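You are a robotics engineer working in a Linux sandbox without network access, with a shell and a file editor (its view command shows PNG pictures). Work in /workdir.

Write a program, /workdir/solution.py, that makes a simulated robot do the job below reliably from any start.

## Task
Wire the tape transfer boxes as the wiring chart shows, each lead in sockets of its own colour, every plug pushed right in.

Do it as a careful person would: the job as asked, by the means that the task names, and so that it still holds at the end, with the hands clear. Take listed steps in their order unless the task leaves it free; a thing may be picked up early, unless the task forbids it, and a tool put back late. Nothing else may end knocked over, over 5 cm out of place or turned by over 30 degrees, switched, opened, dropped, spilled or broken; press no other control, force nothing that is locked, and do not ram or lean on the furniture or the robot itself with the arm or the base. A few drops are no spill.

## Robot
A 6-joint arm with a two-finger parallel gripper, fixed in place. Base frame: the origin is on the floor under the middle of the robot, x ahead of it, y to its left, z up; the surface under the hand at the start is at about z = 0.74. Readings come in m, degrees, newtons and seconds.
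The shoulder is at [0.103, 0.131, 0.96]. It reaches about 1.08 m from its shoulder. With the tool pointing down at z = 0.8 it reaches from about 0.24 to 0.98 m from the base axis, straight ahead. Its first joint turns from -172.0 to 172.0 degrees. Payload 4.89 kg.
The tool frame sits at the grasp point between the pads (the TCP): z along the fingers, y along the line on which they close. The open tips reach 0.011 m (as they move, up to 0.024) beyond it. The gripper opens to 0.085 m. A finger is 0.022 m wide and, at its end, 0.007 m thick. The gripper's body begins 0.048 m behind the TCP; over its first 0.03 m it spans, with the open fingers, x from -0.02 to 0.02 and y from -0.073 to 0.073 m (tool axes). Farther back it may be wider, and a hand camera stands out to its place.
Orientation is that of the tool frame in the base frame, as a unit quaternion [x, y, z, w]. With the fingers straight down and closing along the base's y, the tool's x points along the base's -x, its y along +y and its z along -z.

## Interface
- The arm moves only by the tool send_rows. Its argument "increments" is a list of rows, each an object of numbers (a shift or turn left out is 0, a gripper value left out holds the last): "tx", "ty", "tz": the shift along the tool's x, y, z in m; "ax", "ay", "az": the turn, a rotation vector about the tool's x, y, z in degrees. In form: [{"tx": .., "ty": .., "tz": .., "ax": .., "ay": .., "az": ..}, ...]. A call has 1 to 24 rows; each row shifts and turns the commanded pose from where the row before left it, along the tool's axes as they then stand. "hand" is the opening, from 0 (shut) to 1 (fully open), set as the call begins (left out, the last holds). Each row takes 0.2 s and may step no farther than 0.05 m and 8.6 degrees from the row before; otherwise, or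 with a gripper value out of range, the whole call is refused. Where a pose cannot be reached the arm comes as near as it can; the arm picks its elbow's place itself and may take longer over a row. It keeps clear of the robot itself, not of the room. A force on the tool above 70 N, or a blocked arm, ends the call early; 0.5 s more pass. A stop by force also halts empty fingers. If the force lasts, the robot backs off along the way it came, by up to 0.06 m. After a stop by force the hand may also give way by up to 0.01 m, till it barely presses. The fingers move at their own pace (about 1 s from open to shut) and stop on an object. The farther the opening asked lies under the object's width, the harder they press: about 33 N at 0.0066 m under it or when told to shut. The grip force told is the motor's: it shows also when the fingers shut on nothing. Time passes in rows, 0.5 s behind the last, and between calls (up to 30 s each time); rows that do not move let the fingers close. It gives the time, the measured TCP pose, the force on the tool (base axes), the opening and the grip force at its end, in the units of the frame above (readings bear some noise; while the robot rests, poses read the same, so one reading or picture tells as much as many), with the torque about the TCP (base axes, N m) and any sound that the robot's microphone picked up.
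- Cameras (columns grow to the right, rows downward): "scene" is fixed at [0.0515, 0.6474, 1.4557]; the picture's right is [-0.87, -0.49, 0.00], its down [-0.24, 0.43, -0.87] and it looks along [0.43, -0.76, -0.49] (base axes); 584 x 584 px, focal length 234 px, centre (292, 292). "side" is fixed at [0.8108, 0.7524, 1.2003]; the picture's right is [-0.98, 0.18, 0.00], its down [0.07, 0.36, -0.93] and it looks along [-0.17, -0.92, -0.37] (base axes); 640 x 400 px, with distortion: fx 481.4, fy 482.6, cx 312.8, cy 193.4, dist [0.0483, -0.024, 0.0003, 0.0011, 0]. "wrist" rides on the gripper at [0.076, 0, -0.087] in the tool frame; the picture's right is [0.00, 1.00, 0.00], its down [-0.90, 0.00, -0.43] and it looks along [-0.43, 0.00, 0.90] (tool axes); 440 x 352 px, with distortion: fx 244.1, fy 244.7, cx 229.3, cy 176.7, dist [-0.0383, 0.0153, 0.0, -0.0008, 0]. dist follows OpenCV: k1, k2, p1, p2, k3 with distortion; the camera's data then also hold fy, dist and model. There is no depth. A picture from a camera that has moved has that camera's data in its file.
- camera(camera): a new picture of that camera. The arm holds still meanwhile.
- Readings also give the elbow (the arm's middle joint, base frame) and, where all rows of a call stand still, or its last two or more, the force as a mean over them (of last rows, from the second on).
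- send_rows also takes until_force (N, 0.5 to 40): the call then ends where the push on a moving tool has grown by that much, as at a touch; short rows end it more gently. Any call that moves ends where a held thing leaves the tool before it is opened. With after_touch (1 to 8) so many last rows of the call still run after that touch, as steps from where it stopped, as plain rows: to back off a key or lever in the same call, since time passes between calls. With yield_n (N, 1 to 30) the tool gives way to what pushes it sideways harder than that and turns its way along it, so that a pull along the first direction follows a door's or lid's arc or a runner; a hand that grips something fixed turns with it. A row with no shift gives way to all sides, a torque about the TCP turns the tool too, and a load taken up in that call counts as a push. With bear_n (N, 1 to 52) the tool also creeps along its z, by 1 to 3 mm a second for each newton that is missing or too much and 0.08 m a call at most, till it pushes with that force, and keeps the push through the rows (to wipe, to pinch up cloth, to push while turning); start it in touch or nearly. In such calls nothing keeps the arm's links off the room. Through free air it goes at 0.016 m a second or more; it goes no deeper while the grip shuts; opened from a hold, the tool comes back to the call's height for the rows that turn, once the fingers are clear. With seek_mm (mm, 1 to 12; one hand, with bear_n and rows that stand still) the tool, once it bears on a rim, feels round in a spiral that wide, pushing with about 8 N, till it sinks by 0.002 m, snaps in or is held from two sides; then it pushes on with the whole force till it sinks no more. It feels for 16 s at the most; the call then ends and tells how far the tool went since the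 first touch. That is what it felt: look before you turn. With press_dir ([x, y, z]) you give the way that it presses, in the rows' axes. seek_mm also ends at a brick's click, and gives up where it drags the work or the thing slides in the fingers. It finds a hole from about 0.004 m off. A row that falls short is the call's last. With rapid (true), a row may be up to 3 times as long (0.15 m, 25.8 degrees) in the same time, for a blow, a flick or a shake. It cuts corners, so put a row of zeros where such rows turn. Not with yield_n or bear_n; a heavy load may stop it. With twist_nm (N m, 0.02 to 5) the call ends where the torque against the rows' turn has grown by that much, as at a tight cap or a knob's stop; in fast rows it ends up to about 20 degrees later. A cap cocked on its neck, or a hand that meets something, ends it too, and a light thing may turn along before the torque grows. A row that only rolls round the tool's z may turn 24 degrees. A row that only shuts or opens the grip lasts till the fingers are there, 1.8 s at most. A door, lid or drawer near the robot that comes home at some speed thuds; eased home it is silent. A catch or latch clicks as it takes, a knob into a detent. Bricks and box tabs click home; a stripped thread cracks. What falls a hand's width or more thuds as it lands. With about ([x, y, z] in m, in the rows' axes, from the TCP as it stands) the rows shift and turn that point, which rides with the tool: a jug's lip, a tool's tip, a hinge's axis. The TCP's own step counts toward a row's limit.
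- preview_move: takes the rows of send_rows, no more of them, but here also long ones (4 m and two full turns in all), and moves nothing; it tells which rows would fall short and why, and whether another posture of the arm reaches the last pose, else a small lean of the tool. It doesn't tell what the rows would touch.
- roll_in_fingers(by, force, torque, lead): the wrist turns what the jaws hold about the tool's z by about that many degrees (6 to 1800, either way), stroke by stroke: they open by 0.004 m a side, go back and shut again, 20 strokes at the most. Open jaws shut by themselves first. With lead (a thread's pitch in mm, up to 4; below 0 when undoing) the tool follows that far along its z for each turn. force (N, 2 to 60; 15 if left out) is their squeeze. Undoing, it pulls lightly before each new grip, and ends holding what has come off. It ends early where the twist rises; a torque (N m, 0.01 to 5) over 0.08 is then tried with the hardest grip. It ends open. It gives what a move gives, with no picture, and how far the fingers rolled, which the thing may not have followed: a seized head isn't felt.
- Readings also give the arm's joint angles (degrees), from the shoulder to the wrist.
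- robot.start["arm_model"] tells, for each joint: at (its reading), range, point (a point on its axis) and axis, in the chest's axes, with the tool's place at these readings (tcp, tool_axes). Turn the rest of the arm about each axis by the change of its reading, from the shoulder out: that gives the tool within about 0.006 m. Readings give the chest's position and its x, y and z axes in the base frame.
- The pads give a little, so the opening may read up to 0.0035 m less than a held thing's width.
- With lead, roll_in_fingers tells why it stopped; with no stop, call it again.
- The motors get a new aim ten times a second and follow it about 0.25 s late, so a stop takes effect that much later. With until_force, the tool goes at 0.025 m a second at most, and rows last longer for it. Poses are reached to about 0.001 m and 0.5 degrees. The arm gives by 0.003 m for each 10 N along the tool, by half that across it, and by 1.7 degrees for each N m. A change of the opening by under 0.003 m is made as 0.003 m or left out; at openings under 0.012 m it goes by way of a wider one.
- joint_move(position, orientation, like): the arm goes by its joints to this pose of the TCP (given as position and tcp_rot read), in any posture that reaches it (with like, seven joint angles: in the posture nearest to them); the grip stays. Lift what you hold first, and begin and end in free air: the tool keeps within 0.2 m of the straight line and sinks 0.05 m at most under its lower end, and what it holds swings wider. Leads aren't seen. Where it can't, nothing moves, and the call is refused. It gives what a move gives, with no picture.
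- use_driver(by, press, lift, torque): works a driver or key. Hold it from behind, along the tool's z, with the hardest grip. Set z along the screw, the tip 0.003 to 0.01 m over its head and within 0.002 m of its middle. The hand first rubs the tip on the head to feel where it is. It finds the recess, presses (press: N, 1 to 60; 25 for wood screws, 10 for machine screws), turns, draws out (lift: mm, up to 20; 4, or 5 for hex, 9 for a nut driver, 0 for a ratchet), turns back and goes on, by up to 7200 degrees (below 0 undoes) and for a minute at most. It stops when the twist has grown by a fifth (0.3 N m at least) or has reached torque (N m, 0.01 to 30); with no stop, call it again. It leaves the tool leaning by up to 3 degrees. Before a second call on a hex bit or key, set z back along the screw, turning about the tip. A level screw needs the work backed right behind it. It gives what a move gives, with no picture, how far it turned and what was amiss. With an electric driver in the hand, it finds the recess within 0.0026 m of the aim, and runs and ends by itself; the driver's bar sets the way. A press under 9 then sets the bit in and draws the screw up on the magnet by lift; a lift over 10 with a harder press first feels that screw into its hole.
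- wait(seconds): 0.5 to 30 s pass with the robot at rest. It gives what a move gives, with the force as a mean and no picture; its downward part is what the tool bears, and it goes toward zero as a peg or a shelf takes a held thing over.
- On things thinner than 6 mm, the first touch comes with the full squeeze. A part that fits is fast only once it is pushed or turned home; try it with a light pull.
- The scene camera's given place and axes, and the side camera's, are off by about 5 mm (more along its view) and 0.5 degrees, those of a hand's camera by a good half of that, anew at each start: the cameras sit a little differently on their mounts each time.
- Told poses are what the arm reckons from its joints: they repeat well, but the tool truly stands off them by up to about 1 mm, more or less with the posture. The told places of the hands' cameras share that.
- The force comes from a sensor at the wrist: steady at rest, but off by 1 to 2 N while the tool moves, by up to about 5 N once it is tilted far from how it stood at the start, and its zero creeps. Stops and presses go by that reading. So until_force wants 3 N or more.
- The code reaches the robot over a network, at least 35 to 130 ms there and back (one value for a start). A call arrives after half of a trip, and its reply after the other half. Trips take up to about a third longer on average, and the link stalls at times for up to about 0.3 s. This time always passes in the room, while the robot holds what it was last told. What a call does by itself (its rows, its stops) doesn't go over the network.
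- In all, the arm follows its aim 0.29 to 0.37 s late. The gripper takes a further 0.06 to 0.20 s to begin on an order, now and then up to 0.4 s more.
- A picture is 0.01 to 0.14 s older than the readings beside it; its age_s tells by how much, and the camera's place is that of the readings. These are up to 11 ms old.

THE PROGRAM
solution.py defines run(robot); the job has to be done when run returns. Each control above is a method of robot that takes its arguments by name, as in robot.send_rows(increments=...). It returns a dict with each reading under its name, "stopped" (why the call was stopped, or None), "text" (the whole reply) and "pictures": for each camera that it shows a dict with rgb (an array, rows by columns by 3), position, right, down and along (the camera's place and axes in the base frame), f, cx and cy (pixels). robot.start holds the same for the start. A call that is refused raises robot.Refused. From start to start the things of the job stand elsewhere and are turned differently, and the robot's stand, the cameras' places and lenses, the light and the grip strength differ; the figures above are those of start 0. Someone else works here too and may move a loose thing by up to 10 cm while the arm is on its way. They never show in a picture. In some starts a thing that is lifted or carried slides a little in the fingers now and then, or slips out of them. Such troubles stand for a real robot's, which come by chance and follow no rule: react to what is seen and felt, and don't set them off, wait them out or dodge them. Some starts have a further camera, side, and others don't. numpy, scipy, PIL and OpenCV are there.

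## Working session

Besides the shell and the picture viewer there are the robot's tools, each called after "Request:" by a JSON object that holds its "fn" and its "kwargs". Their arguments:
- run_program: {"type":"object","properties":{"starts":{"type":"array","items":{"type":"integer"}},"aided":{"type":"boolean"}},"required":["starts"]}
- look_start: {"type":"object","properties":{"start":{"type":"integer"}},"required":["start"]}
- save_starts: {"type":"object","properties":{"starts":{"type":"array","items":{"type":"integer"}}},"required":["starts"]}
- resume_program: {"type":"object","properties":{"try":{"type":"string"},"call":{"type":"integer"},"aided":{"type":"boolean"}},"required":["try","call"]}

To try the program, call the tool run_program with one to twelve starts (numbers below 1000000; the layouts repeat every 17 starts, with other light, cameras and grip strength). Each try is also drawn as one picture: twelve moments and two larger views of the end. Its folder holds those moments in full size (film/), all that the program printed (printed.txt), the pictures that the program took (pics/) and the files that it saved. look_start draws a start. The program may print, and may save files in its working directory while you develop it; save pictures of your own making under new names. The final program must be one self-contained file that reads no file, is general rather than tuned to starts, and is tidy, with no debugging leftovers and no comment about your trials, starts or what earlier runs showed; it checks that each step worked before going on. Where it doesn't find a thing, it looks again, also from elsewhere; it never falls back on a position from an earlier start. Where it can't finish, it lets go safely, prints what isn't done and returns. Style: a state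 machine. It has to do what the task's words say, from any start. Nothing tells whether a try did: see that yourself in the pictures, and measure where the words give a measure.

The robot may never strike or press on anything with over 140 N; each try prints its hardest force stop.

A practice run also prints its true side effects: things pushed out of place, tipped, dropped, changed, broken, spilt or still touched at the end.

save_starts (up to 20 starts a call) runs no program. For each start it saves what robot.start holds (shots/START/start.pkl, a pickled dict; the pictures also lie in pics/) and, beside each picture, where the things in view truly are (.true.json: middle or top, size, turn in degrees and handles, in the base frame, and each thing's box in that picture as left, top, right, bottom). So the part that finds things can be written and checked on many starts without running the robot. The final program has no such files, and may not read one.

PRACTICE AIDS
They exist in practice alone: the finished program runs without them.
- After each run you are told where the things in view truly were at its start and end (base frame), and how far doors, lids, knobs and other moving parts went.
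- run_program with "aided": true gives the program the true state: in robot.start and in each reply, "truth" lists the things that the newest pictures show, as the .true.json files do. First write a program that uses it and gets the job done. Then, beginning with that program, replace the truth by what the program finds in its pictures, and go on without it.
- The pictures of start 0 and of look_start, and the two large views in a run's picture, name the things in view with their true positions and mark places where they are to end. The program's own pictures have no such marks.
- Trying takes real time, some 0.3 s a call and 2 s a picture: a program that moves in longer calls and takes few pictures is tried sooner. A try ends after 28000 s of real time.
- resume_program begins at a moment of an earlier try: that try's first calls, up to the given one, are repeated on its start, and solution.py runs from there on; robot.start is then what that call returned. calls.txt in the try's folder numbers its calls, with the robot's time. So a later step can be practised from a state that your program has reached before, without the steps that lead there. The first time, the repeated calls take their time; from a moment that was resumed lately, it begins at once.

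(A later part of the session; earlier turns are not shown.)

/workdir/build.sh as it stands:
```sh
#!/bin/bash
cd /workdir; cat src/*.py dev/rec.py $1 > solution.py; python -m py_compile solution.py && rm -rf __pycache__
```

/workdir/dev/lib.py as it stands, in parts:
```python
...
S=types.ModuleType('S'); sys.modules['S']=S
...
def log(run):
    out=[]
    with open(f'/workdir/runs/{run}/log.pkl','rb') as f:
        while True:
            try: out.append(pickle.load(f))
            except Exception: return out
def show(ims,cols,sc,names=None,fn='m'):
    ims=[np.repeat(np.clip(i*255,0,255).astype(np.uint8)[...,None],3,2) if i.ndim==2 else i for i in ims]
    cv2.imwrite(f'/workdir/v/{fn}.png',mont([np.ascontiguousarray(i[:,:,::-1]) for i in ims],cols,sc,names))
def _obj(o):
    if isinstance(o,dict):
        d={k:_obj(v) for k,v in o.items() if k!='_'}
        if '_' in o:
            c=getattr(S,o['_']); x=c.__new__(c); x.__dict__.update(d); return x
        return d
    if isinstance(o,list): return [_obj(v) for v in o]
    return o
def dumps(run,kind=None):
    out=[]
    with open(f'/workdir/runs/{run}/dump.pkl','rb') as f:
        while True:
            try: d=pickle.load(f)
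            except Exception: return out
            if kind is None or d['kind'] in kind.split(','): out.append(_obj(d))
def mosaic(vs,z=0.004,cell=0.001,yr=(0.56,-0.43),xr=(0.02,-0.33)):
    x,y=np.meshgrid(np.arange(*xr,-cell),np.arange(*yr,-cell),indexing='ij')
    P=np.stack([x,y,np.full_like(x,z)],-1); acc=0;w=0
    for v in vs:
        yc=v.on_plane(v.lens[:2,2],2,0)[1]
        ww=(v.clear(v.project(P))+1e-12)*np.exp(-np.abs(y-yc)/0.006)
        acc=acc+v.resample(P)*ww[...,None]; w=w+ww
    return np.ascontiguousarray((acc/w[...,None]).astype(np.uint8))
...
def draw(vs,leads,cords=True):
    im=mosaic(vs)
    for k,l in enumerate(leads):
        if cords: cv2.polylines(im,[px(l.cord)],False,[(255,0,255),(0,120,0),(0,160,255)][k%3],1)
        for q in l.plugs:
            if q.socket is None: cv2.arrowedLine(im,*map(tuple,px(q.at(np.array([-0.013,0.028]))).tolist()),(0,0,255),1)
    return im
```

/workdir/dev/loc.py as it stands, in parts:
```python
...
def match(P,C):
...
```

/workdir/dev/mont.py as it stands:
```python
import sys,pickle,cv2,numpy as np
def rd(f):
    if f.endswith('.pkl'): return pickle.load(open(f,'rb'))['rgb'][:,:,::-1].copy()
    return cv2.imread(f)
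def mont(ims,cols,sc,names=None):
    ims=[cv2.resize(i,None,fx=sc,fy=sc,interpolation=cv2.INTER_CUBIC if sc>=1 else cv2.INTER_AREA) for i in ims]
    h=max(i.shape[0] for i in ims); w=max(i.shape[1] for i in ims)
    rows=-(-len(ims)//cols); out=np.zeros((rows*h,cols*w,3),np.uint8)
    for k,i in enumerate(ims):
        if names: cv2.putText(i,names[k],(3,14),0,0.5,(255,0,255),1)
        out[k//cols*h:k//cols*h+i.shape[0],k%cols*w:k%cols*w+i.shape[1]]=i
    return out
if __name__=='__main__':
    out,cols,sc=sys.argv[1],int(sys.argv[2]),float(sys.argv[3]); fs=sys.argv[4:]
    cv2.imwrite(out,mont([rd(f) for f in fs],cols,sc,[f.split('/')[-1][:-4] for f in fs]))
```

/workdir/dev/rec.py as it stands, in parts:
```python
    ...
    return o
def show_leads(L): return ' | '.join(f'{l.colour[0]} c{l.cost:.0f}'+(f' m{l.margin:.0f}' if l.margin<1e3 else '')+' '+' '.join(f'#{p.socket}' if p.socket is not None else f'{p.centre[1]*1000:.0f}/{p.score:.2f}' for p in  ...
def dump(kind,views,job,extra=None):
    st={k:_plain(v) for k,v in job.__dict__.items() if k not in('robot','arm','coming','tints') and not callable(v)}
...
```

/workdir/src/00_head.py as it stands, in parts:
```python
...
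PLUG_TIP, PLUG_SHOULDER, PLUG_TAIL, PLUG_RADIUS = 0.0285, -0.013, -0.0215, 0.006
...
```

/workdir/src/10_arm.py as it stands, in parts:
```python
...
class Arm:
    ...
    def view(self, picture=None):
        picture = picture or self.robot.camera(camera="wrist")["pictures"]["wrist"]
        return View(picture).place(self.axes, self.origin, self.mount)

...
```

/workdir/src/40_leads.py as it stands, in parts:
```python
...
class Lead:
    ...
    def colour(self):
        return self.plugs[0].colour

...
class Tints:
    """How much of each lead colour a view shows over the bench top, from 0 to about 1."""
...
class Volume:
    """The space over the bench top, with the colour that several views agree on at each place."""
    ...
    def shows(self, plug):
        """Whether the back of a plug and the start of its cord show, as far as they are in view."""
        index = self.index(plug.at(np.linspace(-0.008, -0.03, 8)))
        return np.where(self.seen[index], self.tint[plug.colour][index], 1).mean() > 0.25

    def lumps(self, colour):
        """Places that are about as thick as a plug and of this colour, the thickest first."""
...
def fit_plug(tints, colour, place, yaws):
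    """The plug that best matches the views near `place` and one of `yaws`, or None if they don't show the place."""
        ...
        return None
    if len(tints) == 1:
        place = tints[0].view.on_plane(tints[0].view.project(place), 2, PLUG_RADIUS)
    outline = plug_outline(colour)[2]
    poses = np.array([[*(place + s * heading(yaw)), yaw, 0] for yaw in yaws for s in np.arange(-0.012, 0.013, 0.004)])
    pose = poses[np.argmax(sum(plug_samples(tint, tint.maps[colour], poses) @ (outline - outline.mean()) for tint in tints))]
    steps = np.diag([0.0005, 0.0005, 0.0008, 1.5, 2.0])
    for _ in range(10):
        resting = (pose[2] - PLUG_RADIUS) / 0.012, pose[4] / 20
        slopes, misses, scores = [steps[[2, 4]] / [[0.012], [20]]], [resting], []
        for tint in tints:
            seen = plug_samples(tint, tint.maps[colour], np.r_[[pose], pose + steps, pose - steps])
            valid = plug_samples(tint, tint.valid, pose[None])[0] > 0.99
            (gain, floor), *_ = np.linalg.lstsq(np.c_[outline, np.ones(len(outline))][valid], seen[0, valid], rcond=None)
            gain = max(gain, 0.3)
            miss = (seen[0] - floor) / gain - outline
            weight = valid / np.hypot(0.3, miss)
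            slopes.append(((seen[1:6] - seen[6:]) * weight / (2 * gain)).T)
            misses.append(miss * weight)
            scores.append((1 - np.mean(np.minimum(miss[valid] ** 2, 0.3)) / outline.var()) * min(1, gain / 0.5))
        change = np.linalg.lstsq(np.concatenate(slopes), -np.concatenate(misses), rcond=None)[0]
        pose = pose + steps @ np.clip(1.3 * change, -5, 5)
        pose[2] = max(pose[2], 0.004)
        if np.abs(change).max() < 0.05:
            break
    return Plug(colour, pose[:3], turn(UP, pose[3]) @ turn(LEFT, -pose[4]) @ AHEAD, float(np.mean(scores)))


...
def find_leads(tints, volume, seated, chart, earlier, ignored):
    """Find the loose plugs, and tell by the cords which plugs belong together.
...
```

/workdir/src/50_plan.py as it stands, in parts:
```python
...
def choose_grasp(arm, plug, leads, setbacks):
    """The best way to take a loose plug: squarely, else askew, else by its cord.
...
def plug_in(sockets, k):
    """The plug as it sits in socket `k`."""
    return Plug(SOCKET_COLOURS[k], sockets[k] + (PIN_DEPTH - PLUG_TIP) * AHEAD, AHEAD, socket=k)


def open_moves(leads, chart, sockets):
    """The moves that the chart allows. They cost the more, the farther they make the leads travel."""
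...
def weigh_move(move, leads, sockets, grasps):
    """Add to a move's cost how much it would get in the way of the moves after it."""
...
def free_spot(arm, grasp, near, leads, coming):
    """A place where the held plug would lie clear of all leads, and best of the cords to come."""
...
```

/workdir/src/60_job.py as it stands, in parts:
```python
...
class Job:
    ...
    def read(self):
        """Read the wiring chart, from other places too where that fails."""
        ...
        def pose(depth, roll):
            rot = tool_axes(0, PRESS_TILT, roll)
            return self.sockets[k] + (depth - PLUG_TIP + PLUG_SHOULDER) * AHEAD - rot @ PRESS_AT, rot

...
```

```bash
cd /workdir/dev; python - <<'E'
from lib import *
D=dumps('011_start0','survey')
d=D[0]; j=d['job']; T=[S.Tints(v) for v in d['views']]; V=S.Volume(T)
for c in ('yellow','white'):
  for p in V.lumps(c)[:24]:
    if p[1]<-0.15:
        q=S.fit_plug(T,c,p,range(0,360,15)); print(c,p*1000,q and (q.centre*1000,round(q.yaw),round(q.pitch),round(q.score,2)))
print([ (p.centre*1000) for l in j['leads'] for p in l.plugs if p.centre[1]<-0.15])
show([np.dstack([t.maps['yellow'],t.valid*0.3,t.maps['white']]).clip(0,1).__mul__(255).astype(np.uint8) for t in T[:3]]+[t.view.rgb for t in T[:3]],3,1.2)
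E
```

```text
yellow [ -49.5 -333.    14. ] (array([ -54.707, -334.843,   10.501]), -16, 0, 0.71)
yellow [ -45.  -340.5    2. ] (array([ -54.879, -334.519,   10.574]), -15, 2, 0.64)
yellow [ -57.  -322.5   30. ] (array([ -52.271, -337.526,    4.588]), -14, 7, 0.7)
yellow [ -37.5 -289.5   10. ] (array([ -41.648, -289.679,    7.208]), -11, -1, 0.91)
yellow [-247.5 -280.5    2. ] (array([-246.995, -279.027,    5.295]), -73, -13, 0.43)
yellow [-246.  -244.5    6. ] (array([-250.574, -252.02 ,    5.486]), 85, 7, 0.29)
white [ -51.  -184.5   50. ] (array([ -39.971, -214.885,   16.727]), 25, -2, 0.52)
white [ -28.5 -220.5    2. ] (array([ -38.79 , -217.234,   11.836]), 18, -12, 0.74)
white [ -57. -168.   18.] (array([ -55.763, -180.888,    5.308]), 22, -1, 0.44)
white [ -46.5 -223.5   10. ] (array([ -39.951, -214.856,   17.437]), 32, 6, 0.52)
white [-148.5 -282.    10. ] (array([-148.113, -281.757,    9.805]), 33, 5, 0.37)
white [-229.5 -273.     6. ] (array([-219.523, -262.978,    8.535]), 45, 5, 0.33)
white [ -90.  -247.5   10. ] (array([ -90.212, -246.701,   11.291]), -151, 1, 0.26)
white [-231. -306.    2.] (array([-227.005, -306.904,    5.327]), 165, 1, 0.2)
[array([ -50.326, -341.339,   -2.547]), array([ -41.649, -289.672,    7.22 ]), array([ -30.213, -231.885,   -8.258]), array([ -54.959, -182.41 ,   -0.187])]
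```

View /workdir/v/m.png

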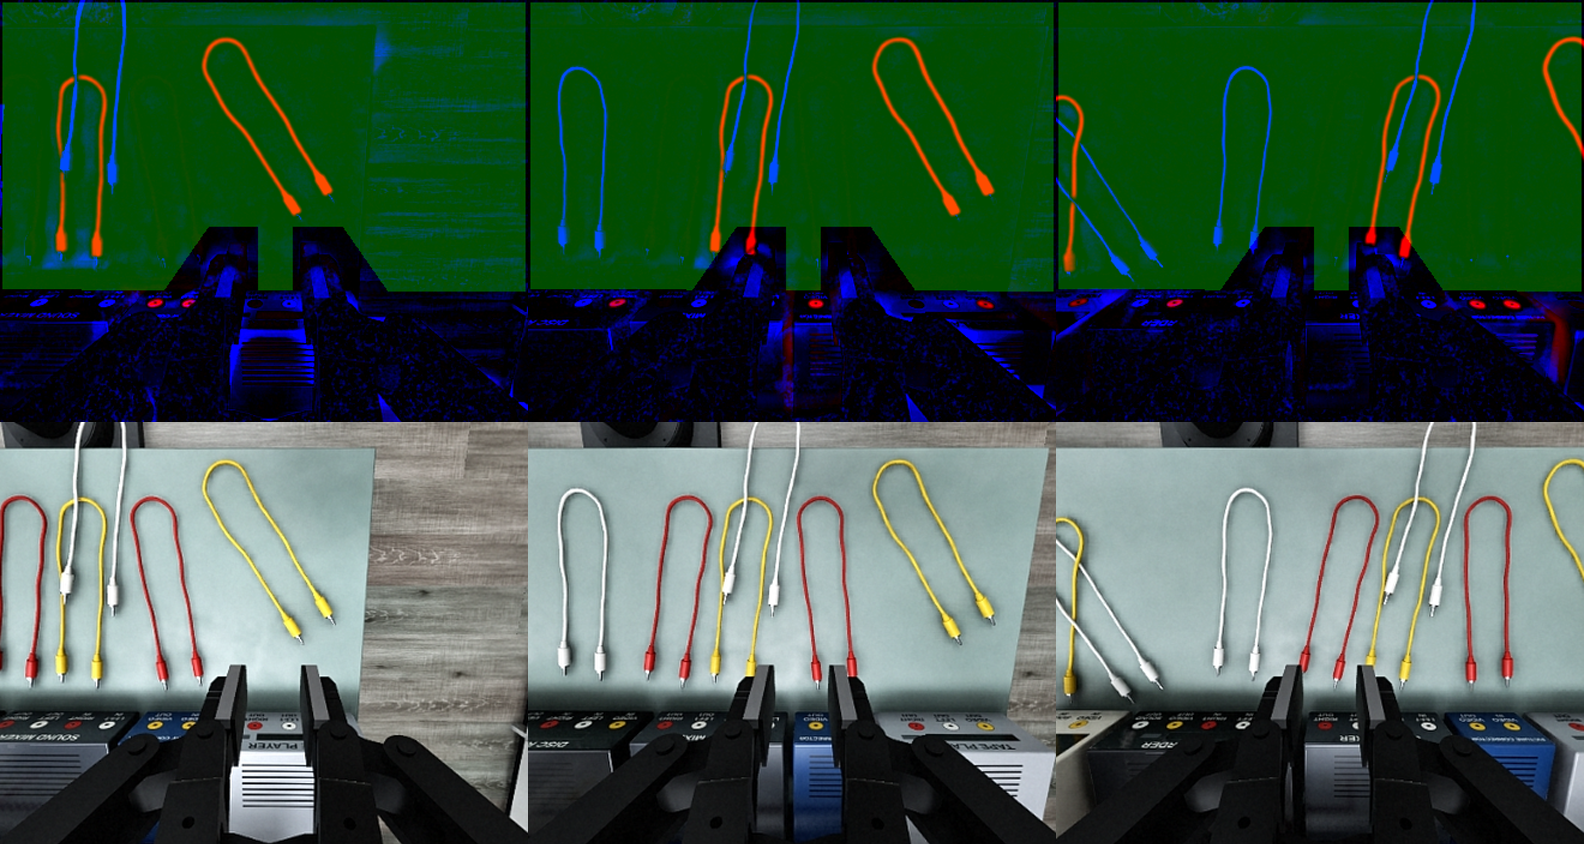

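```bash
cd /workdir/dev; python - <<'E'
from lib import *
D=dumps('011_start0','survey')
for i,d in enumerate(D[:8]):
    j=d['job']; print(i,[round(v.centre[1]*1000) for v in d['views']],[ (round(p.centre[1]*1000),round(p.centre[2]*1000)) for l in j['leads'] for p in l.plugs if p.socket is None])
L=log('011_start0')
for k in range(13,54):
    n,kw,o=L[k]
    if n=='send_rows': print(k,len(kw['increments']),o['time'],o['position'],o['tcp_rot'],o['joint angles'])
    else: print(k,o['text'][:200],o['taken'])
    if k==25: break
d=D[0]
for v in d['views']:
    T=S.Tints(v); q=S.fit_plug([T],'yellow',np.array([-.05,-.338,.006]),[-12]);q2=S.fit_plug([T],'white',np.array([-.075,-.082,.006]),[-8]); print(v.centre*1000,v.told_centre,q and (q.centre*1000,q.score),q2 and (q2.centre*1000,q2.score))
E
cat ../runs/011_start0/calls.txt | sed -n 14,26p | cut -c1-150; ls ../runs/011_start0/pics | head -30; cat ../runs/011_start0/pics/024_wrist.json
```

```text
0 [412, 241, 71, -99, -269] [(470, 7), (431, 7), (168, 7), (121, 7), (-341, -3), (-290, 7), (201, 8), (145, 8), (-232, -8), (-182, 0), (-83, 8), (-35, 8), (296, 20), (256, 7), (32, 7), (79, 8)]
1 [409, 239, 69, -101, -272] [(392, 15), (168, 7), (121, 7), (-341, -2), (-295, -4), (201, 8), (145, 8), (-224, 2), (-186, -6), (-82, 9), (-35, 9), (300, 13), (256, 7), (79, 8), (32, 8)]
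2 [-268, -98, 73, 243, 412] [(391, 18), (168, 7), (121, 7), (-338, 1), (-290, 6), (201, 7), (145, 8), (-230, -7), (-454, 1), (-82, 8), (-35, 9), (16, 8), (302, 11), (256, 8)]
3 [-268, -97, 73, 242, 412] [(391, 17), (121, 8), (168, 8), (-341, -3), (-289, 7), (-44, 41), (201, 8), (145, 8), (-230, -7), (-176, 9), (16, 8), (300, 14), (256, 8)]
4 [-270, -99, 71, 241, 410] [(392, 17), (168, 7), (121, 7), (-342, -5), (-289, 7), (-22, 8), (201, 7), (145, 8), (-232, -9), (-225, -1), (297, 19), (256, 8)]
5 [-269, -99, 71, 241, 411] [(393, 13), (-329, 8), (168, 8), (121, 7), (-23, 7), (201, 8), (145, 8), (-453, 0), (-416, 10), (299, 15), (256, 8)]
6 [-268, -98, 72, 242, 412] [(393, 14), (168, 7), (121, 7), (-22, 9), (201, 8), (144, 9), (-456, -5), (-418, 8), (300, 14), (256, 8)]
7 [411, 240, 71, -100, -270] [(392, 15), (168, 7), (121, 7), (-22, 8), (208, 7), (143, 8), (-451, 5), (-447, 15), (304, 7), (256, 8)]
13 10 17.7 [0.6409, -0.0998, 1.0488] [0.33, 0.8, -0.193, 0.463] [-11.5, 12.5, 0.0, 124.9, 192.9, 118.7, 18.1]
14 taken 
15 11 20.9 [0.8554, 0.11, 1.0175] [0.382, 0.917, 0.044, -0.109] [-4.4, 53.5, 0.0, 28.0, 71.1, 81.3, 40.0]
16 taken 
17 5 22.6 [0.7347, -0.011, 1.0179] [0.381, 0.917, 0.045, -0.109] [-14.8, 30.7, 0.0, 66.8, 85.9, 83.3, 29.6]
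18 taken 
19 5 24.4 [0.6146, -0.1311, 1.0176] [0.381, 0.917, 0.045, -0.109] [-28.6, 17.1, 0.0, 86.3, 90.4, 86.2, 16.1]
20 taken 
21 5 26.2 [0.4945, -0.251, 1.0176] [0.381, 0.917, 0.045, -0.109] [-45.5, 8.8, 0.0, 96.5, 91.8, 90.1, -0.3]
22 taken 
23 5 27.9 [0.3746, -0.3723, 1.0177] [0.381, 0.917, 0.045, -0.109] [-63.6, 7.0, 0.0, 98.8, 93.0, 94.2, -18.0]
24 taken 
25 19 38.2 [0.9057, 0.17, 0.8353] [0.374, 0.921, -0.109, 0.015] [5.8, 66.1, 0.0, 31.6, 93.3, 101.9, 50.4]
[-192.638  411.982  381.872] [0.817 0.148 1.119] None None
[-192.286  241.073  382.074] [0.696 0.027 1.119] None (array([-80.82 , -78.947,  11.2  ]), 0.7234060864527201)
[-192.146   70.801  382.075] [ 0.576 -0.093  1.119] None (array([-78.011, -85.082,   4.   ]), 0.9176930550937401)
[-192.147  -98.763  382.175] [ 0.456 -0.213  1.119] (array([ -52.954, -338.18 ,    5.485]), 0.5094734192542252) None
[-191.513 -269.105  381.675] [ 0.336 -0.334  1.119] None (array([-79.164, -80.445,   4.657]), 0.8745463805636866)
14 17.7 s camera
15 20.9 s send_rows
16 20.9 s camera
17 22.6 s send_rows
18 22.7 s camera
19 24.4 s send_rows
20 24.4 s camera
21 26.2 s send_rows
22 26.2 s camera
23 27.9 s send_rows
24 28.0 s camera
25 38.2 s send_rows
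26 38.3 s camera
000_scene.json
000_scene.png
000_side.json
000_side.png
000_wrist.json
000_wrist.png
002_wrist.json
002_wrist.png
005_wrist.json
005_wrist.png
007_wrist.json
007_wrist.png
009_wrist.json
009_wrist.png
012_wrist.json
012_wrist.png
014_wrist.json
014_wrist.png
017_wrist.json
017_wrist.png
019_wrist.json
019_wrist.png
021_wrist.json
021_wrist.png
024_wrist.json
024_wrist.png
026_wrist.json
026_wrist.png
028_wrist.json
028_wrist.png
{"position": [0.5761, -0.0933, 1.119], "right": [0.709, 0.7052, -0.0001], "down": [0.6898, -0.6935, 0.2077], "along": [0.1464, -0.1473, -0.9782], "f": 244.1, "cx": 229.3, "cy": 176.7, "fy": 244.7, "dist": [-0.0383, 0.0153, 0.0, -0.0008, 0], "model": "radial", "age_s": 0.044}
```

```bash
cd /workdir && python - <<'E'
def sub(fn,a,b):
    s=open(fn).read(); assert s.count(a)==1,(fn,a); open(fn,'w').write(s.replace(a,b))
l='src/40_leads.py'
sub(l,'''        pose[2] = max(pose[2], 0.004)
''','')
sub(l,'''        resting = (pose[2] - PLUG_RADIUS) / 0.012, pose[4] / 20
        slopes, misses, scores = [steps[[2, 4]] / [[0.012], [20]]], [resting], []
''','''        leeway = np.array([0.012, 20]) / (40 if len(tints) == 1 or pose[2] < 0.004 else 1)
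        slopes, misses, scores = [steps[[2, 4]] / leeway[:, None]], [(pose[[2, 4]] - (PLUG_RADIUS, 0)) / leeway], []
''')
sub('dev/lib.py',"def dumps(","def show_leads(L): return ' | '.join(f'{l.colour[0]} c{l.cost:.0f}'+(f' m{l.margin:.0f}' if l.margin<1e3 else '')+' '+' '.join(f'#{p.socket}' if p.socket is not None else f'{p.centre[1]*1000:.0f}/{p.score:.2f}' for p in l.plugs) for l in L)\ndef dumps(")
E
./build.sh; cd dev; python - <<'E'
from lib import *
D=dumps('011_start0','survey')
class A:
    def bend(s,p,r): return 50
for i in (0,3,6,12):
    d=D[i]; j=d['job']; T=[S.Tints(v) for v in d['views']]; t=time.time(); V=S.Volume(T); j['chart']=[tuple(p) for p in j['chart']]
    seated={k:S.plug_in(j['sockets'],k) for k in j['seated']}
    L=S.find_leads(T,V,seated,j['chart'],D[i-1]['job']['leads'] if i else [],lambda p:False)
    print(i,round(time.time()-t,1),show_leads(L),[V.shows(p) for p in seated.values()])
    t=time.time(); G={p:S.choose_grasp(A(),p,L,0) for l in L for p in l.loose}
    M=[m for m in S.open_moves(L,j['chart'],j['sockets']) if G[m.plug]]
    for m in M: S.weigh_move(m,L,j['sockets'],G)
    M.sort(key=lambda m:m.cost); print([(round(float(m.cost), 2), m.plug.colour[0], round(m.plug.centre[1] * 1000), m.socket, len(m.buried), 'c' if G[m.plug].on_cord else 'q' if G[m.plug].square else 'a') for m in M[:8]],round(time.time()-t,1))
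    print(S.free_spot(A(),G[M[0].plug],M[0].plug.centre,L,[(1,M[1].cord)]),round(time.time()-t,1))
E
```

```text
0 5.4 y c3 m51 470/0.98 431/0.98 | y c6 m31 168/0.97 121/0.97 | y c6 m56 -336/0.96 -290/0.91 | w c10 m60 201/0.94 145/0.89 | w c8 m41 -83/0.88 -35/0.84 | w c11 m54 -221/0.88 -178/0.80 | r c4 m30 305/0.98 256/0.97 | r c4 m31 32/0.98 79/0.98 []
[(0.85, 'y', -290, 12, 0, 'q'), (0.97, 'w', -178, 13, 0, 'q'), (1.01, 'y', 470, 0, 0, 'q'), (1.09, 'w', 201, 1, 0, 'q'), (1.44, 'r', 305, 2, 0, 'q'), (1.57, 'y', 431, 3, 1, 'q'), (1.65, 'w', -221, 15, 1, 'q'), (1.67, 'r', 32, 11, 1, 'q')] 0.1
[-0.06  -0.29   0.006] 0.2
3 5.3 y c11 m58 #0 396/0.98 | y c6 m35 121/0.97 168/0.97 | y c6 m62 -336/0.97 -289/0.90 | w c19 m47 #10 -23/0.63 | w c12 m38 201/0.92 145/0.91 | w c12 m42 -220/0.84 -178/0.80 | r c16 m44 #8 16/0.93 | r c4 m37 305/0.98 256/0.98 [np.True_, np.True_, np.True_]
[(0.23, 'r', 16, 11, 0, 'q'), (0.81, 'y', -289, 12, 0, 'q'), (1.01, 'w', -178, 13, 0, 'q'), (1.1, 'y', 396, 3, 1, 'q'), (1.32, 'w', 201, 1, 0, 'q'), (1.65, 'w', -220, 15, 1, 'q'), (2.44, 'r', 305, 2, 1, 'q'), (2.58, 'r', 256, 6, 1, 'q')] 0.1
[-0.06   0.016  0.006] 0.1
6 4.3 r c17 #8 #11 | y c24 #12 #14 | y c11 m60 #0 396/0.98 | y c6 m36 168/0.97 121/0.97 | w c23 m36 #10 -22/0.59 | w c10 m39 201/0.94 144/0.89 | r c4 m35 305/0.98 256/0.97 [np.True_, np.True_, np.True_, np.True_, np.True_, np.True_]
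[(1.1, 'y', 396, 3, 1, 'q'), (1.33, 'w', 201, 1, 0, 'q'), (2.44, 'r', 305, 2, 1, 'q'), (2.59, 'r', 256, 6, 1, 'q'), (3.19, 'w', -22, 7, 1, 'c'), (3.41, 'y', 168, 4, 1, 'q'), (3.5, 'y', 121, 9, 0, 'q'), (5.08, 'w', 144, 5, 0, 'c')] 0.0
[-0.06   0.388  0.006] 0.1
12 3.5 y c18 #0 #3 | r c18 #8 #11 | y c24 #12 #14 | y c18 m55 #4 105/0.91 | w c23 m35 #10 -23/0.63 | w c20 m56 #1 253/0.88 | r c18 m62 #6 311/0.96 [np.True_, np.True_, np.True_, np.True_, np.True_, np.True_, np.True_, np.True_, np.True_, np.True_]
[(1.56, 'y', 105, 9, 0, 'q'), (2.03, 'r', 311, 2, 0, 'c'), (3.22, 'w', -23, 7, 1, 'c')] 0.0
[-0.06   0.105  0.006] 0.1
```

Request:
{"fn": "run_program", "kwargs": {"starts": [17,20]}}

```text
start 17: the program ran to its end; ended at 1996 s after 1528 calls; force stops 0; side effects: none; picture: runs/013_start17/film.png
truly, at the start (base frame, m): yellow lead middle [0.767, 0.162, 0.742]; yellow plug middle [0.895, 0.16, 0.746], turned -102.0 degrees; yellow plug middle [0.885, 0.113, 0.746], turned -102.0 degrees; white lead middle [0.597, 0.066, 0.743]; white plug middle [0.692, -0.023, 0.746], turned -141.0 degrees; white plug middle [0.641, -0.053, 0.746], turned -150.0 degrees; red lead middle [0.72, 0.042, 0.742]; red plug middle [0.833, -0.017, 0.746], turned -128.0 degrees; red plug middle [0.804, -0.054, 0.746], turned -128.0 degrees; yellow lead middle [0.645, -0.03, 0.742]; yellow plug middle [0.739, -0.117, 0.746], turned -142.0 degrees; yellow plug middle [0.701, -0.145, 0.746], turned -143.0 degrees; white lead middle [0.494, -0.166, 0.742]; white plug middle [0.589, -0.252, 0.746], turned -143.0 degrees; white plug middle [0.55, -0.281, 0.746], turned -143.0 degrees; red lead middle [0.588, -0.086, 0.742]
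truly, at the end (base frame, m): yellow lead middle [0.843, 0.085, 0.76]; yellow plug middle [0.988, 0.064, 0.78], turned -135.0 degrees; yellow plug middle [0.867, -0.058, 0.78], turned -135.0 degrees; white lead middle [0.791, 0.021, 0.762]; white plug middle [0.957, 0.032, 0.78], turned -135.0 degrees; white plug middle [0.792, -0.133, 0.78], turned -135.0 degrees; red lead middle [0.773, 0.001, 0.76]; red plug middle [0.926, 0.001, 0.78], turned -135.0 degrees; red plug middle [0.761, -0.164, 0.78], turned -135.0 degrees; yellow lead middle [0.671, -0.104, 0.761]; yellow plug middle [0.836, -0.089, 0.78], turned -135.0 degrees; yellow plug middle [0.655, -0.269, 0.78], turned -135.0 degrees; white lead middle [0.581, -0.182, 0.762]; white plug middle [0.73, -0.195, 0.78], turned -135.0 degrees; white plug middle [0.624, -0.301, 0.78], turned -135.0 degrees; red lead middle [0.563, -0.193, 0.761]
Not done: sockets [14, 16], counted from the left, have no plug pushed right in.

start 20: the program ran to its end; ended at 1512 s after 951 calls; force stops 0; side effects: none; picture: runs/013_start20/film.png
truly, at the start (base frame, m): yellow lead middle [0.786, 0.23, 0.744]; yellow plug middle [0.911, 0.208, 0.746], turned -113.0 degrees; yellow plug middle [0.9, 0.177, 0.746], turned -102.0 degrees; white lead middle [0.685, 0.071, 0.744]; white plug middle [0.801, 0.02, 0.746], turned -124.0 degrees; white plug middle [0.775, -0.019, 0.746], turned -126.0 degrees; red lead middle [0.834, 0.144, 0.743]; red plug middle [0.946, 0.071, 0.746], turned -128.0 degrees; red plug middle [0.907, 0.048, 0.746], turned -130.0 degrees; yellow lead middle [0.639, 0.079, 0.745]; yellow plug middle [0.683, -0.034, 0.746], turned -167.0 degrees; yellow plug middle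 [0.642, -0.054, 0.746], turned -169.0 degrees; white lead middle [0.492, -0.213, 0.742]; white plug middle [0.613, -0.253, 0.746], turned -119.0 degrees; white plug middle [0.59, -0.295, 0.746], turned -119.0 degrees; red lead middle [0.619, -0.067, 0.742]
truly, at the end (base frame, m): yellow lead middle [0.864, 0.088, 0.763]; yellow plug middle [1.024, 0.099, 0.78], turned -135.0 degrees; yellow plug middle [0.902, -0.023, 0.78], turned -135.0 degrees; white lead middle [0.833, 0.053, 0.761]; white plug middle [0.993, 0.068, 0.78], turned -135.0 degrees; white plug middle [0.827, -0.098, 0.78], turned -135.0 degrees; red lead middle [0.821, 0.031, 0.771]; red plug middle [0.961, 0.036, 0.78], turned 46.0 degrees; red plug middle [0.796, -0.129, 0.78], turned 44.0 degrees; yellow lead middle [0.722, -0.092, 0.765]; yellow plug middle [0.663, -0.13, 0.747], turned 99.0 degrees; yellow plug middle [0.691, -0.234, 0.78], turned -135.0 degrees; white lead middle [0.623, -0.133, 0.761]; white plug middle [0.765, -0.16, 0.78], turned -134.0 degrees; white plug middle [0.66, -0.265, 0.78], turned -135.0 degrees; red lead middle [0.609, -0.158, 0.766]
Not done: sockets [5], counted from the left, have no plug pushed right in.
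```

```bash
cd /workdir; cat > dev/lg.py <<'E'
import sys,re
# lg.py run [from_round to_round] [v] : compact log by rounds
run=sys.argv[1]; a=[x for x in sys.argv[2:] if x.isdigit()]; v='v' in sys.argv
lo,hi=(int(a[0]),int(a[-1])) if a else (0,999)
R=[[]]
for l in open(f'/workdir/runs/{run}/log.txt'):
    l=l.rstrip()
    if l.startswith('survey'): R.append([])
    R[-1].append(l)
for i,r in enumerate(R):
    i-=1
    if i<0:
        if not a: print([x[:150] for x in r if x.startswith('cal')], sum(x.startswith('chart') for x in r))
        continue
    if not lo<=i<=hi: continue
    if v:
        print('---',i)
        for l in r:
            if not re.match(r'(plan|inspect|take|carry|insert|let_go|held|shift) ',l): print(re.sub(r'\s+',' ',l)[:330])
        continue
    o=[f'{i}:n{r[0].split()[-1]}']
    for l in r:
        w=l.split()
        if w[0]=='doubt': o.append('DOUBT')
        if w[0]=='moves': o.append(re.findall(r'\(\(([^)]*)\)',l)[0])
        if w[0]=='plug':
            s=w[-1].strip(')'); o.append('s'+s[:4])
        if w[0]=='grasp': o.append(('CORD' if w[2]=='True' else 'sq' if w[1]=='True' else 'ASKEW')+('' if w[5]!='None' else ' WAY')+f' r{float(w[4])*1000:.0f}')
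        if w[0]=='blocked': o.append('BLOCKED')
        if w[0]=='touch': o.append(f't{float(w[2]):.1f}' if w[1]=='True' else 'NOTOUCH')
        if w[0]=='grip': o.append('g'+w[1])
        if w[0]=='carried' and (w[1]!='True' or w[2]!='0'): o.append(f'carried{w[1][0]} roll{w[2]}')
        if w[0] in('enter','seek','push'): o.append(w[0][0 if w[0]!='seek' else slice(0,4)]+re.findall(r'\[\s*(\S+)',l)[0][:4])
        if w[0]=='felt': o.append(f'F{float(w[1]):.0f}')
        if w[0]=='spot': o.append('SPOT'+re.sub(r'\s+',' ',l[5:]))
        if w[0]=='press' and 'depth' in l: o.append(f'PRESS{w[1]} d{w[3]} F{w[5]} {w[7]}')
        if w[0] in('done','real','finish'): o.append(l)
    print(' '.join(o))
E
python dev/lg.py 013_start17 | cut -c1-170 | head -45; python dev/lg.py 013_start17 | tail -1;  python dev/lg.py 013_start20 | cut -c1-190
```

```text
['cal [ 663.08 -277.22  739.14] [ 0.47  0.68 -1.37 -0.97  3.88  1.78] [1 2 2 3 1 2 3 2 2 2 2 3 3 2 2 1]'] 1
0:n16 DOUBT 0.77 y -290 12 0 q s0.98 sq r21 t1.9 g12 e4.96 p13.4 F30
1:n48 DOUBT 0.21 y -322 14 0 q s0.96 sq r44 t1.7 g12.4 e4.75 p9.65 F1 PRESS14 d11.13 F6.152 True
2:n125 DOUBT 1.02 y 470 0 0 q s0.98 sq r23 t1.9 g12.4 e4.32 p13.7 F21
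3:n193 DOUBT 1.12 y 403 3 1 q s0.98 sq WAY r23 t1.8 g12.4 SPOT[-75. 335.91 6. ]
4:n260 DOUBT 0.12 y 403 3 0 q s0.96 sq r42 t2.0 g12.4 e5.15 p12.8 F30
5:n328 DOUBT 1.44 r 335 2 0 q s0.98 sq r3 t1.7 g12.4 e4.11 p14.0 F29
6:n396 DOUBT 0.93 w 201 1 0 q s0.88 sq r-1 t3.5 g12.4 SPOT[-195. 224.84 6. ]
7:n463 DOUBT 0.9 w 224 1 0 q s0.85 sq r16 t1.6 g12.4 e6.11 p13. F25
8:n531 DOUBT 0.56 w 158 5 0 q s0.83 sq r6 t1.9 g12.4 e4.5 p14.4 F29
9:n600 DOUBT 1.26 r 252 6 1 q s0.98 sq WAY r4 t1.8 g12.4 SPOT[-165. 160.32 6. ]
10:n667 DOUBT 0.16 r 252 6 0 q s0.96 sq r21 t1.7 g12.4 e5.71 p12.9 F28
11:n735 DOUBT 1.13 w -35 7 0 q s0.82 sq r21 t1.7 g12.4 e5.25 p14.8 F24
12:n803 DOUBT 1.27 y 161 4 0 q s0.97 sq r3 t2.2 g12.4 e6.38 p13.8 F24
13:n871 DOUBT 1.37 y 122 9 0 a s0.97 sq r0 t2.0 g12 e6.18 p12.7 F27
14:n939 DOUBT 2.4 w -3 10 0 c CORD r2 t2.1 g2.7 SPOT[-60. -42.1 6. ]
15:n982 DOUBT 0.35 w -42 10 0 q s0.86 sq r24 t1.7 g12 e5.08 p14.7 F28
16:n1022 DOUBT 2.89 w -99 15 0 c CORD r1 t2.1 g2.4 SPOT[ -60. -179.23 6. ]
17:n1057 DOUBT 3.13 r 32 11 0 c CORD r2 t1.9 g2.4 SPOT[-135. 0.09 6. ]
18:n1120 DOUBT 0.74 r 23 11 0 q s0.99 sq r10 t1.8 g12.4 e4.43 p13.8 F27
19:n1188 DOUBT 2.01 r 73 8 0 c CORD r5 t2.0 g2.4 SPOT[-195. 56.96 6. ]
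20:n1251 DOUBT 0.04 r 89 8 0 q s0.97 sq r20 t1.8 g12 e6.66 p13.1 F23
21:n1319 DOUBT
22:n1371 DOUBT
23:n1423 DOUBT
24:n1475 DOUBT finish 1992 1527 done (14 16) real 2200
24:n1475 DOUBT finish 1992 1527 done (14 16) real 2200
['cal [ 698.42 -241.83  739.95] [-2.9  -3.45  1.63 -0.45  1.26  1.59] [2 2 2 3 2 2 3 2 2 2 2 3 3 2 2 1]'] 1
0:n14 DOUBT 0.43 w 210 5 0 q s0.87 sq r21 t0.8 g12.1 e5.89 p13.9 F25
1:n46 0.24 w 270 1 0 q s0.94 sq r44 t0.7 g12.1 e5.37 p15.8 F18
2:n72 0.58 y 436 3 0 q s0.97 sq r7 t0.8 g12.1 e4.77 p14.1 F27
3:n98 -0.14 y 474 0 0 q s0.97 ASKEW r44 t0.8 g12.3 SPOT[-165. 474.12 6. ]
4:n123 -0.11 y 484 0 0 q s0.97 ASKEW r44 t0.9 g12.3 SPOT[-150. 480. 6.]
5:n148 -0.11 y 485 0 0 q s0.96 ASKEW r45 t0.9 g12.1 SPOT[-135. 480. 6.]
6:n173 -0.12 y 484 0 0 q s0.95 ASKEW r45 t0.8 g12.1 SPOT[-135. 480. 6.]
7:n198 0.18 y 484 0 0 q s0.94 sq r44 t0.6 g12.1 carriedT roll10 e4.64 p14.5 F24
8:n226 0.53 y 149 4 0 q s0.98 ASKEW r6 t0.8 g12.3 SPOT[-195. 180.73 6. ]
9:n252 0.69 y 143 9 0 q s0.85 sq r-0 t0.9 g12.3 e5.45 p14.1 F25
10:n278 0.72 w -180 13 0 q s0.83 sq r20 t0.7 g12.3 e4.09 p14.8 F28
11:n304 1.09 w -225 15 1 q s0.98 sq WAY r15 t0.6 g12.3 SPOT[-120. -214.84 6. ]
12:n329 0.87 w -277 15 1 q s0.97 sq WAY r45 t0.7 g12.3 SPOT[-120. -328.87 6. ]
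13:n354 0.14 w -277 15 0 q s0.91 sq r44 t0.8 g12.3 e5.45 p14.9 F7
14:n380 1.37 r 341 6 0 q s0.97 sq r13 t0.7 g12.3 e4.84 p14.8 F24
15:n406 1.91 r 393 2 0 c CORD r8 t2.9 g2.4 SPOT[-165. 410. 6.]
16:n427 DOUBT 1.95 r 416 2 0 c CORD r1 t4.9 g0
17:n462 2.3 w -70 7 0 q s0.89 sq r23 t0.6 g12.3 e5.67 p15.7 F19
18:n488 DOUBT 1.96 r 420 2 0 c CORD r3 t1.2 g2.9 SPOT[-75. 363.68 6. ]
19:n519 DOUBT 0.99 r 331 2 0 a s0.97 ASKEW r4 t3.9 g12.3 SPOT[-60. 346.81 6. ]
20:n562 0.94 r 355 2 0 a s0.96 ASKEW r27 t0.7 g12.3 SPOT[-60. 355.39 6. ]
21:n587 0.23 r 363 2 0 q s0.96 ASKEW r33 t0.8 g12.1 SPOT[-60. 364.21 6. ]
22:n614 -0.09 r 373 2 0 q s0.96 sq r23 t0.9 g12.1 e3.45 seek6.27 p6.25 F3 PRESS2 d13.77 F27.86 True
23:n650 2.14 w -109 10 0 q s0.91 sq r40 t2.8 g12.3 SPOT[ -60. -100.39 6. ]
24:n675 2.13 w -102 10 0 q s0.87 sq r44 t0.8 g12.3 e4.65 p15.2 F25
25:n701 2.73 y -277 12 0 c CORD r2 t1.1 g2.9 SPOT[-120. -228.68 6. ]
26:n722 3.13 y -257 12 0 c CORD r3 t1.2 g3.3 SPOT[-135. -217.4 6. ]
27:n743 1.39 y -255 12 0 q s0.98 sq r3 t1.0 g12.3 e4.57 p14.9 F26
28:n769 0.19 y -315 14 0 q s0.98 sq r14 t0.6 g12.1 e4.27 p14.5 F3
29:n795 4.41 r 52 11 0 c CORD r4 t1.1 g2.9 SPOT[-120. 43.83 6. ]
30:n816 2.16 r 36 11 0 q s0.98 sq r21 t0.7 g12.3 e5.33 p14.7 F22
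31:n842 2.93 r 89 8 0 c CORD r2 t1.0 g2 SPOT[-135. 128.29 6. ]
32:n863 3.1 r 0 8 0 c CORD r3 t0.9 g2.9 SPOT[-105. 7.28 6. ]
33:n884 2.13 r -12 8 1 a s0.98 sq r7 t0.8 g12.3 e3.91 p14.1 F30
34:n910
35:n920
36:n930
37:n940 finish 1509 950 done (5) real 2115
```

View /workdir/runs/013_start20/film.png

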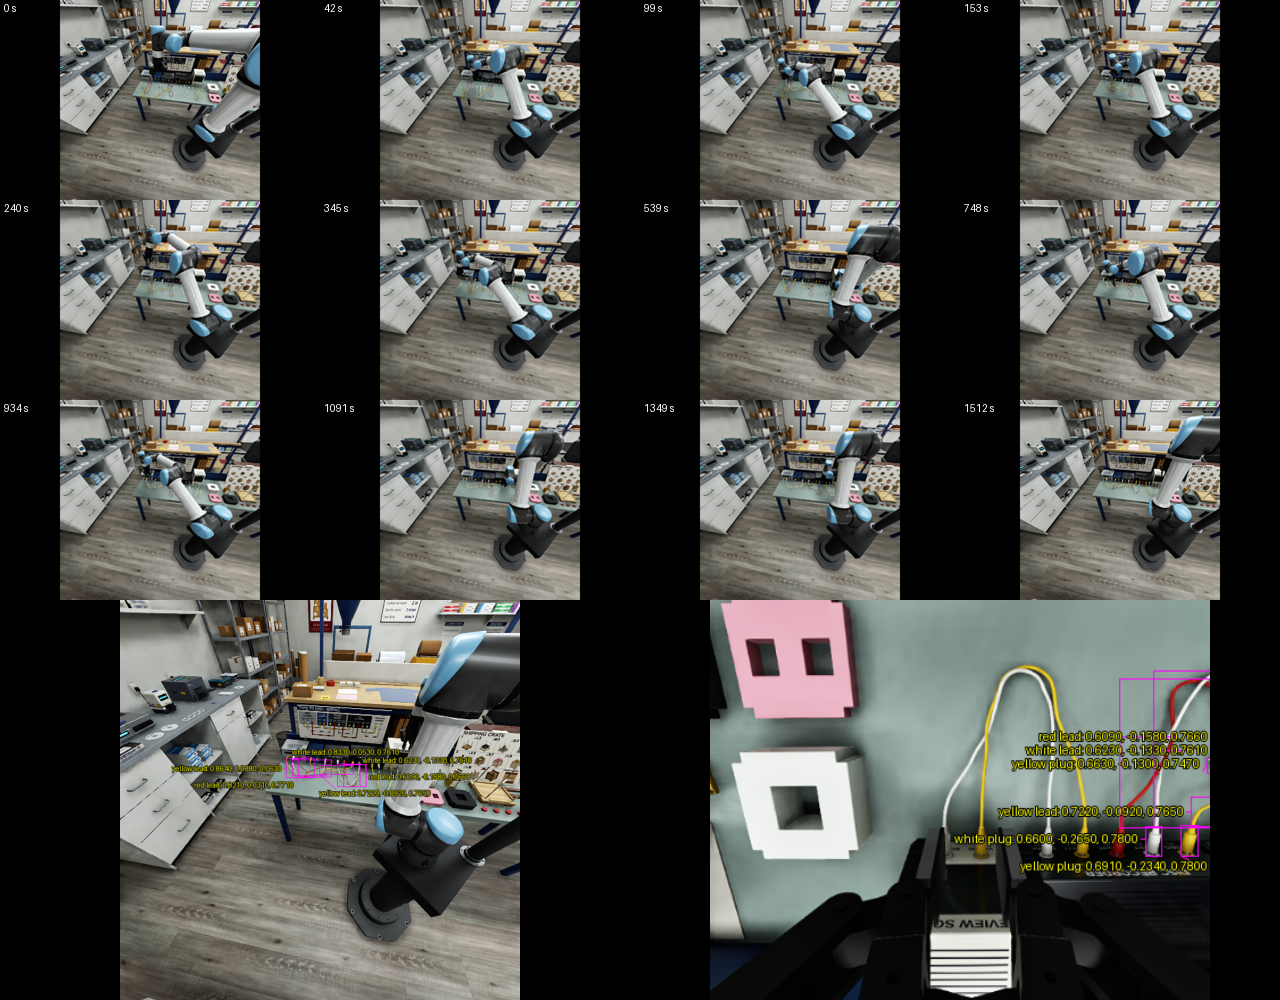

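```bash
cd /workdir/dev && cat > sv.py <<'E'
from lib import *
# sv.py run i j k... [c]  : survey mosaics (first five views)
a=sys.argv[2:]; c='c' in a
idx=[int(x) for x in a if x!='c']
D=dumps(sys.argv[1],'survey',idx)
show([draw(D[i]['views'][:5],D[i]['job']['leads'],c) for i in idx],2 if len(idx)>2 else 1,0.9 if len(idx)>2 else 1.4,[f'{i} n{D[i]["n"]}' for i in idx])
for i in idx: print(i,show_leads(D[i]['job']['leads']))
E
python - <<'E'
s=open('lib.py').read()
s=s.replace("def dumps(run,kind=None):","def dumps(run,kind=None,idx=None):").replace("out.append(_obj(d))","out.append(_obj(d) if idx is None or len(out) in idx else None)").replace("xr=(0.02,-0.33)","xr=(0.02,-0.30)")
open('lib.py','w').write(s)
E
grep -m3 -n doubt ../runs/013_start17/log.txt | cut -c1-300; python sv.py 013_start17 0 1 2 13 16 17 19 21 c; du -sh ../runs/013*; df -h /workdir | tail -1
```

```text
7:doubt 
26:doubt y c21 m49 #12 -322/0.94 | y c12 m61 470/0.97 430/0.96 | y c9 m63 120/0.96 167/0.95 | w c24 m46 200/0.94 145/0.88 | w c16 m37 -35/0.88 -81/0.65 | r c8 m39 303/0.96 256/0.95 | r c8 m40 79/0.95 32/0.95
51:doubt y c31 #12 #14 | y c12 m61 470/0.97 430/0.96 | y c10 m62 168/0.96 121/0.95 | w c23 m47 201/0.95 145/0.89 | w c14 m39 -35/0.88 -80/0.65 | r c8 m39 303/0.95 256/0.95 | r c8 m40 32/0.95 79/0.95
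0 y c5 m64 471/0.96 430/0.96 | y c9 m59 120/0.96 168/0.95 | y c9 m58 -335/0.93 -290/0.92 | w c8 m60 200/0.93 144/0.86 | w c22 m46 -219/0.90 -177/0.86 | w c16 m51 -35/0.88 -82/0.86 | r c7 m32 303/0.96 256/0.95 | r c8 m40 32/0.95 79/0.95
1 y c21 m59 #12 -322/0.95 | y c8 m64 121/0.97 168/0.97 | y c4 m68 470/0.96 430/0.96 | w c8 m59 201/0.92 144/0.80 | w c13 m45 -35/0.81 -80/0.64 | r c6 m67 32/0.98 79/0.98 | r c6 m66 256/0.98 304/0.95
2 y c32 #12 #14 | y c8 m65 121/0.98 168/0.98 | y c4 m69 470/0.97 431/0.96 | w c8 m60 200/0.93 144/0.84 | w c13 m42 -35/0.78 -80/0.58 | r c7 m67 79/0.98 32/0.98 | r c5 m67 256/0.97 304/0.94
13 y c20 #0 #3 | w c25 #1 #5 | r c26 #2 #6 | y c32 #12 #14 | y c12 m70 #4 122/0.94 | w c25 m50 #7 -68/0.81 | w c19 m13 -99/0.54 -96/0.40 | r c11 m62 32/0.97 79/0.97
16 y c18 #0 #3 | w c23 #1 #5 | r c26 #2 #6 | y c19 #4 #9 | w c31 #7 #10 | y c30 #12 #14 | w c19 m26 -99/0.63 -96/0.35 | r c12 m56 32/0.91 79/0.88
17 y c20 #0 #3 | w c22 #1 #5 | r c26 #2 #6 | y c20 #4 #9 | w c29 #7 #10 | y c27 #12 #14 | r c11 m58 32/0.92 79/0.89
19 y c20 #0 #3 | w c23 #1 #5 | r c26 #2 #6 | y c21 #4 #9 | w c22 #7 #10 | y c28 #12 #14 | r c20 m59 #11 73/0.80
21 y c20 #0 #3 | w c25 #1 #5 | r c27 #2 #6 | y c23 #4 #9 | w c34 #7 #10 | r c23 #8 #11 | y c28 #12 #14
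435M	../runs/013_start17
198M	../runs/013_start20
/dev/vda        252G  2.6G   79G   4% /
```

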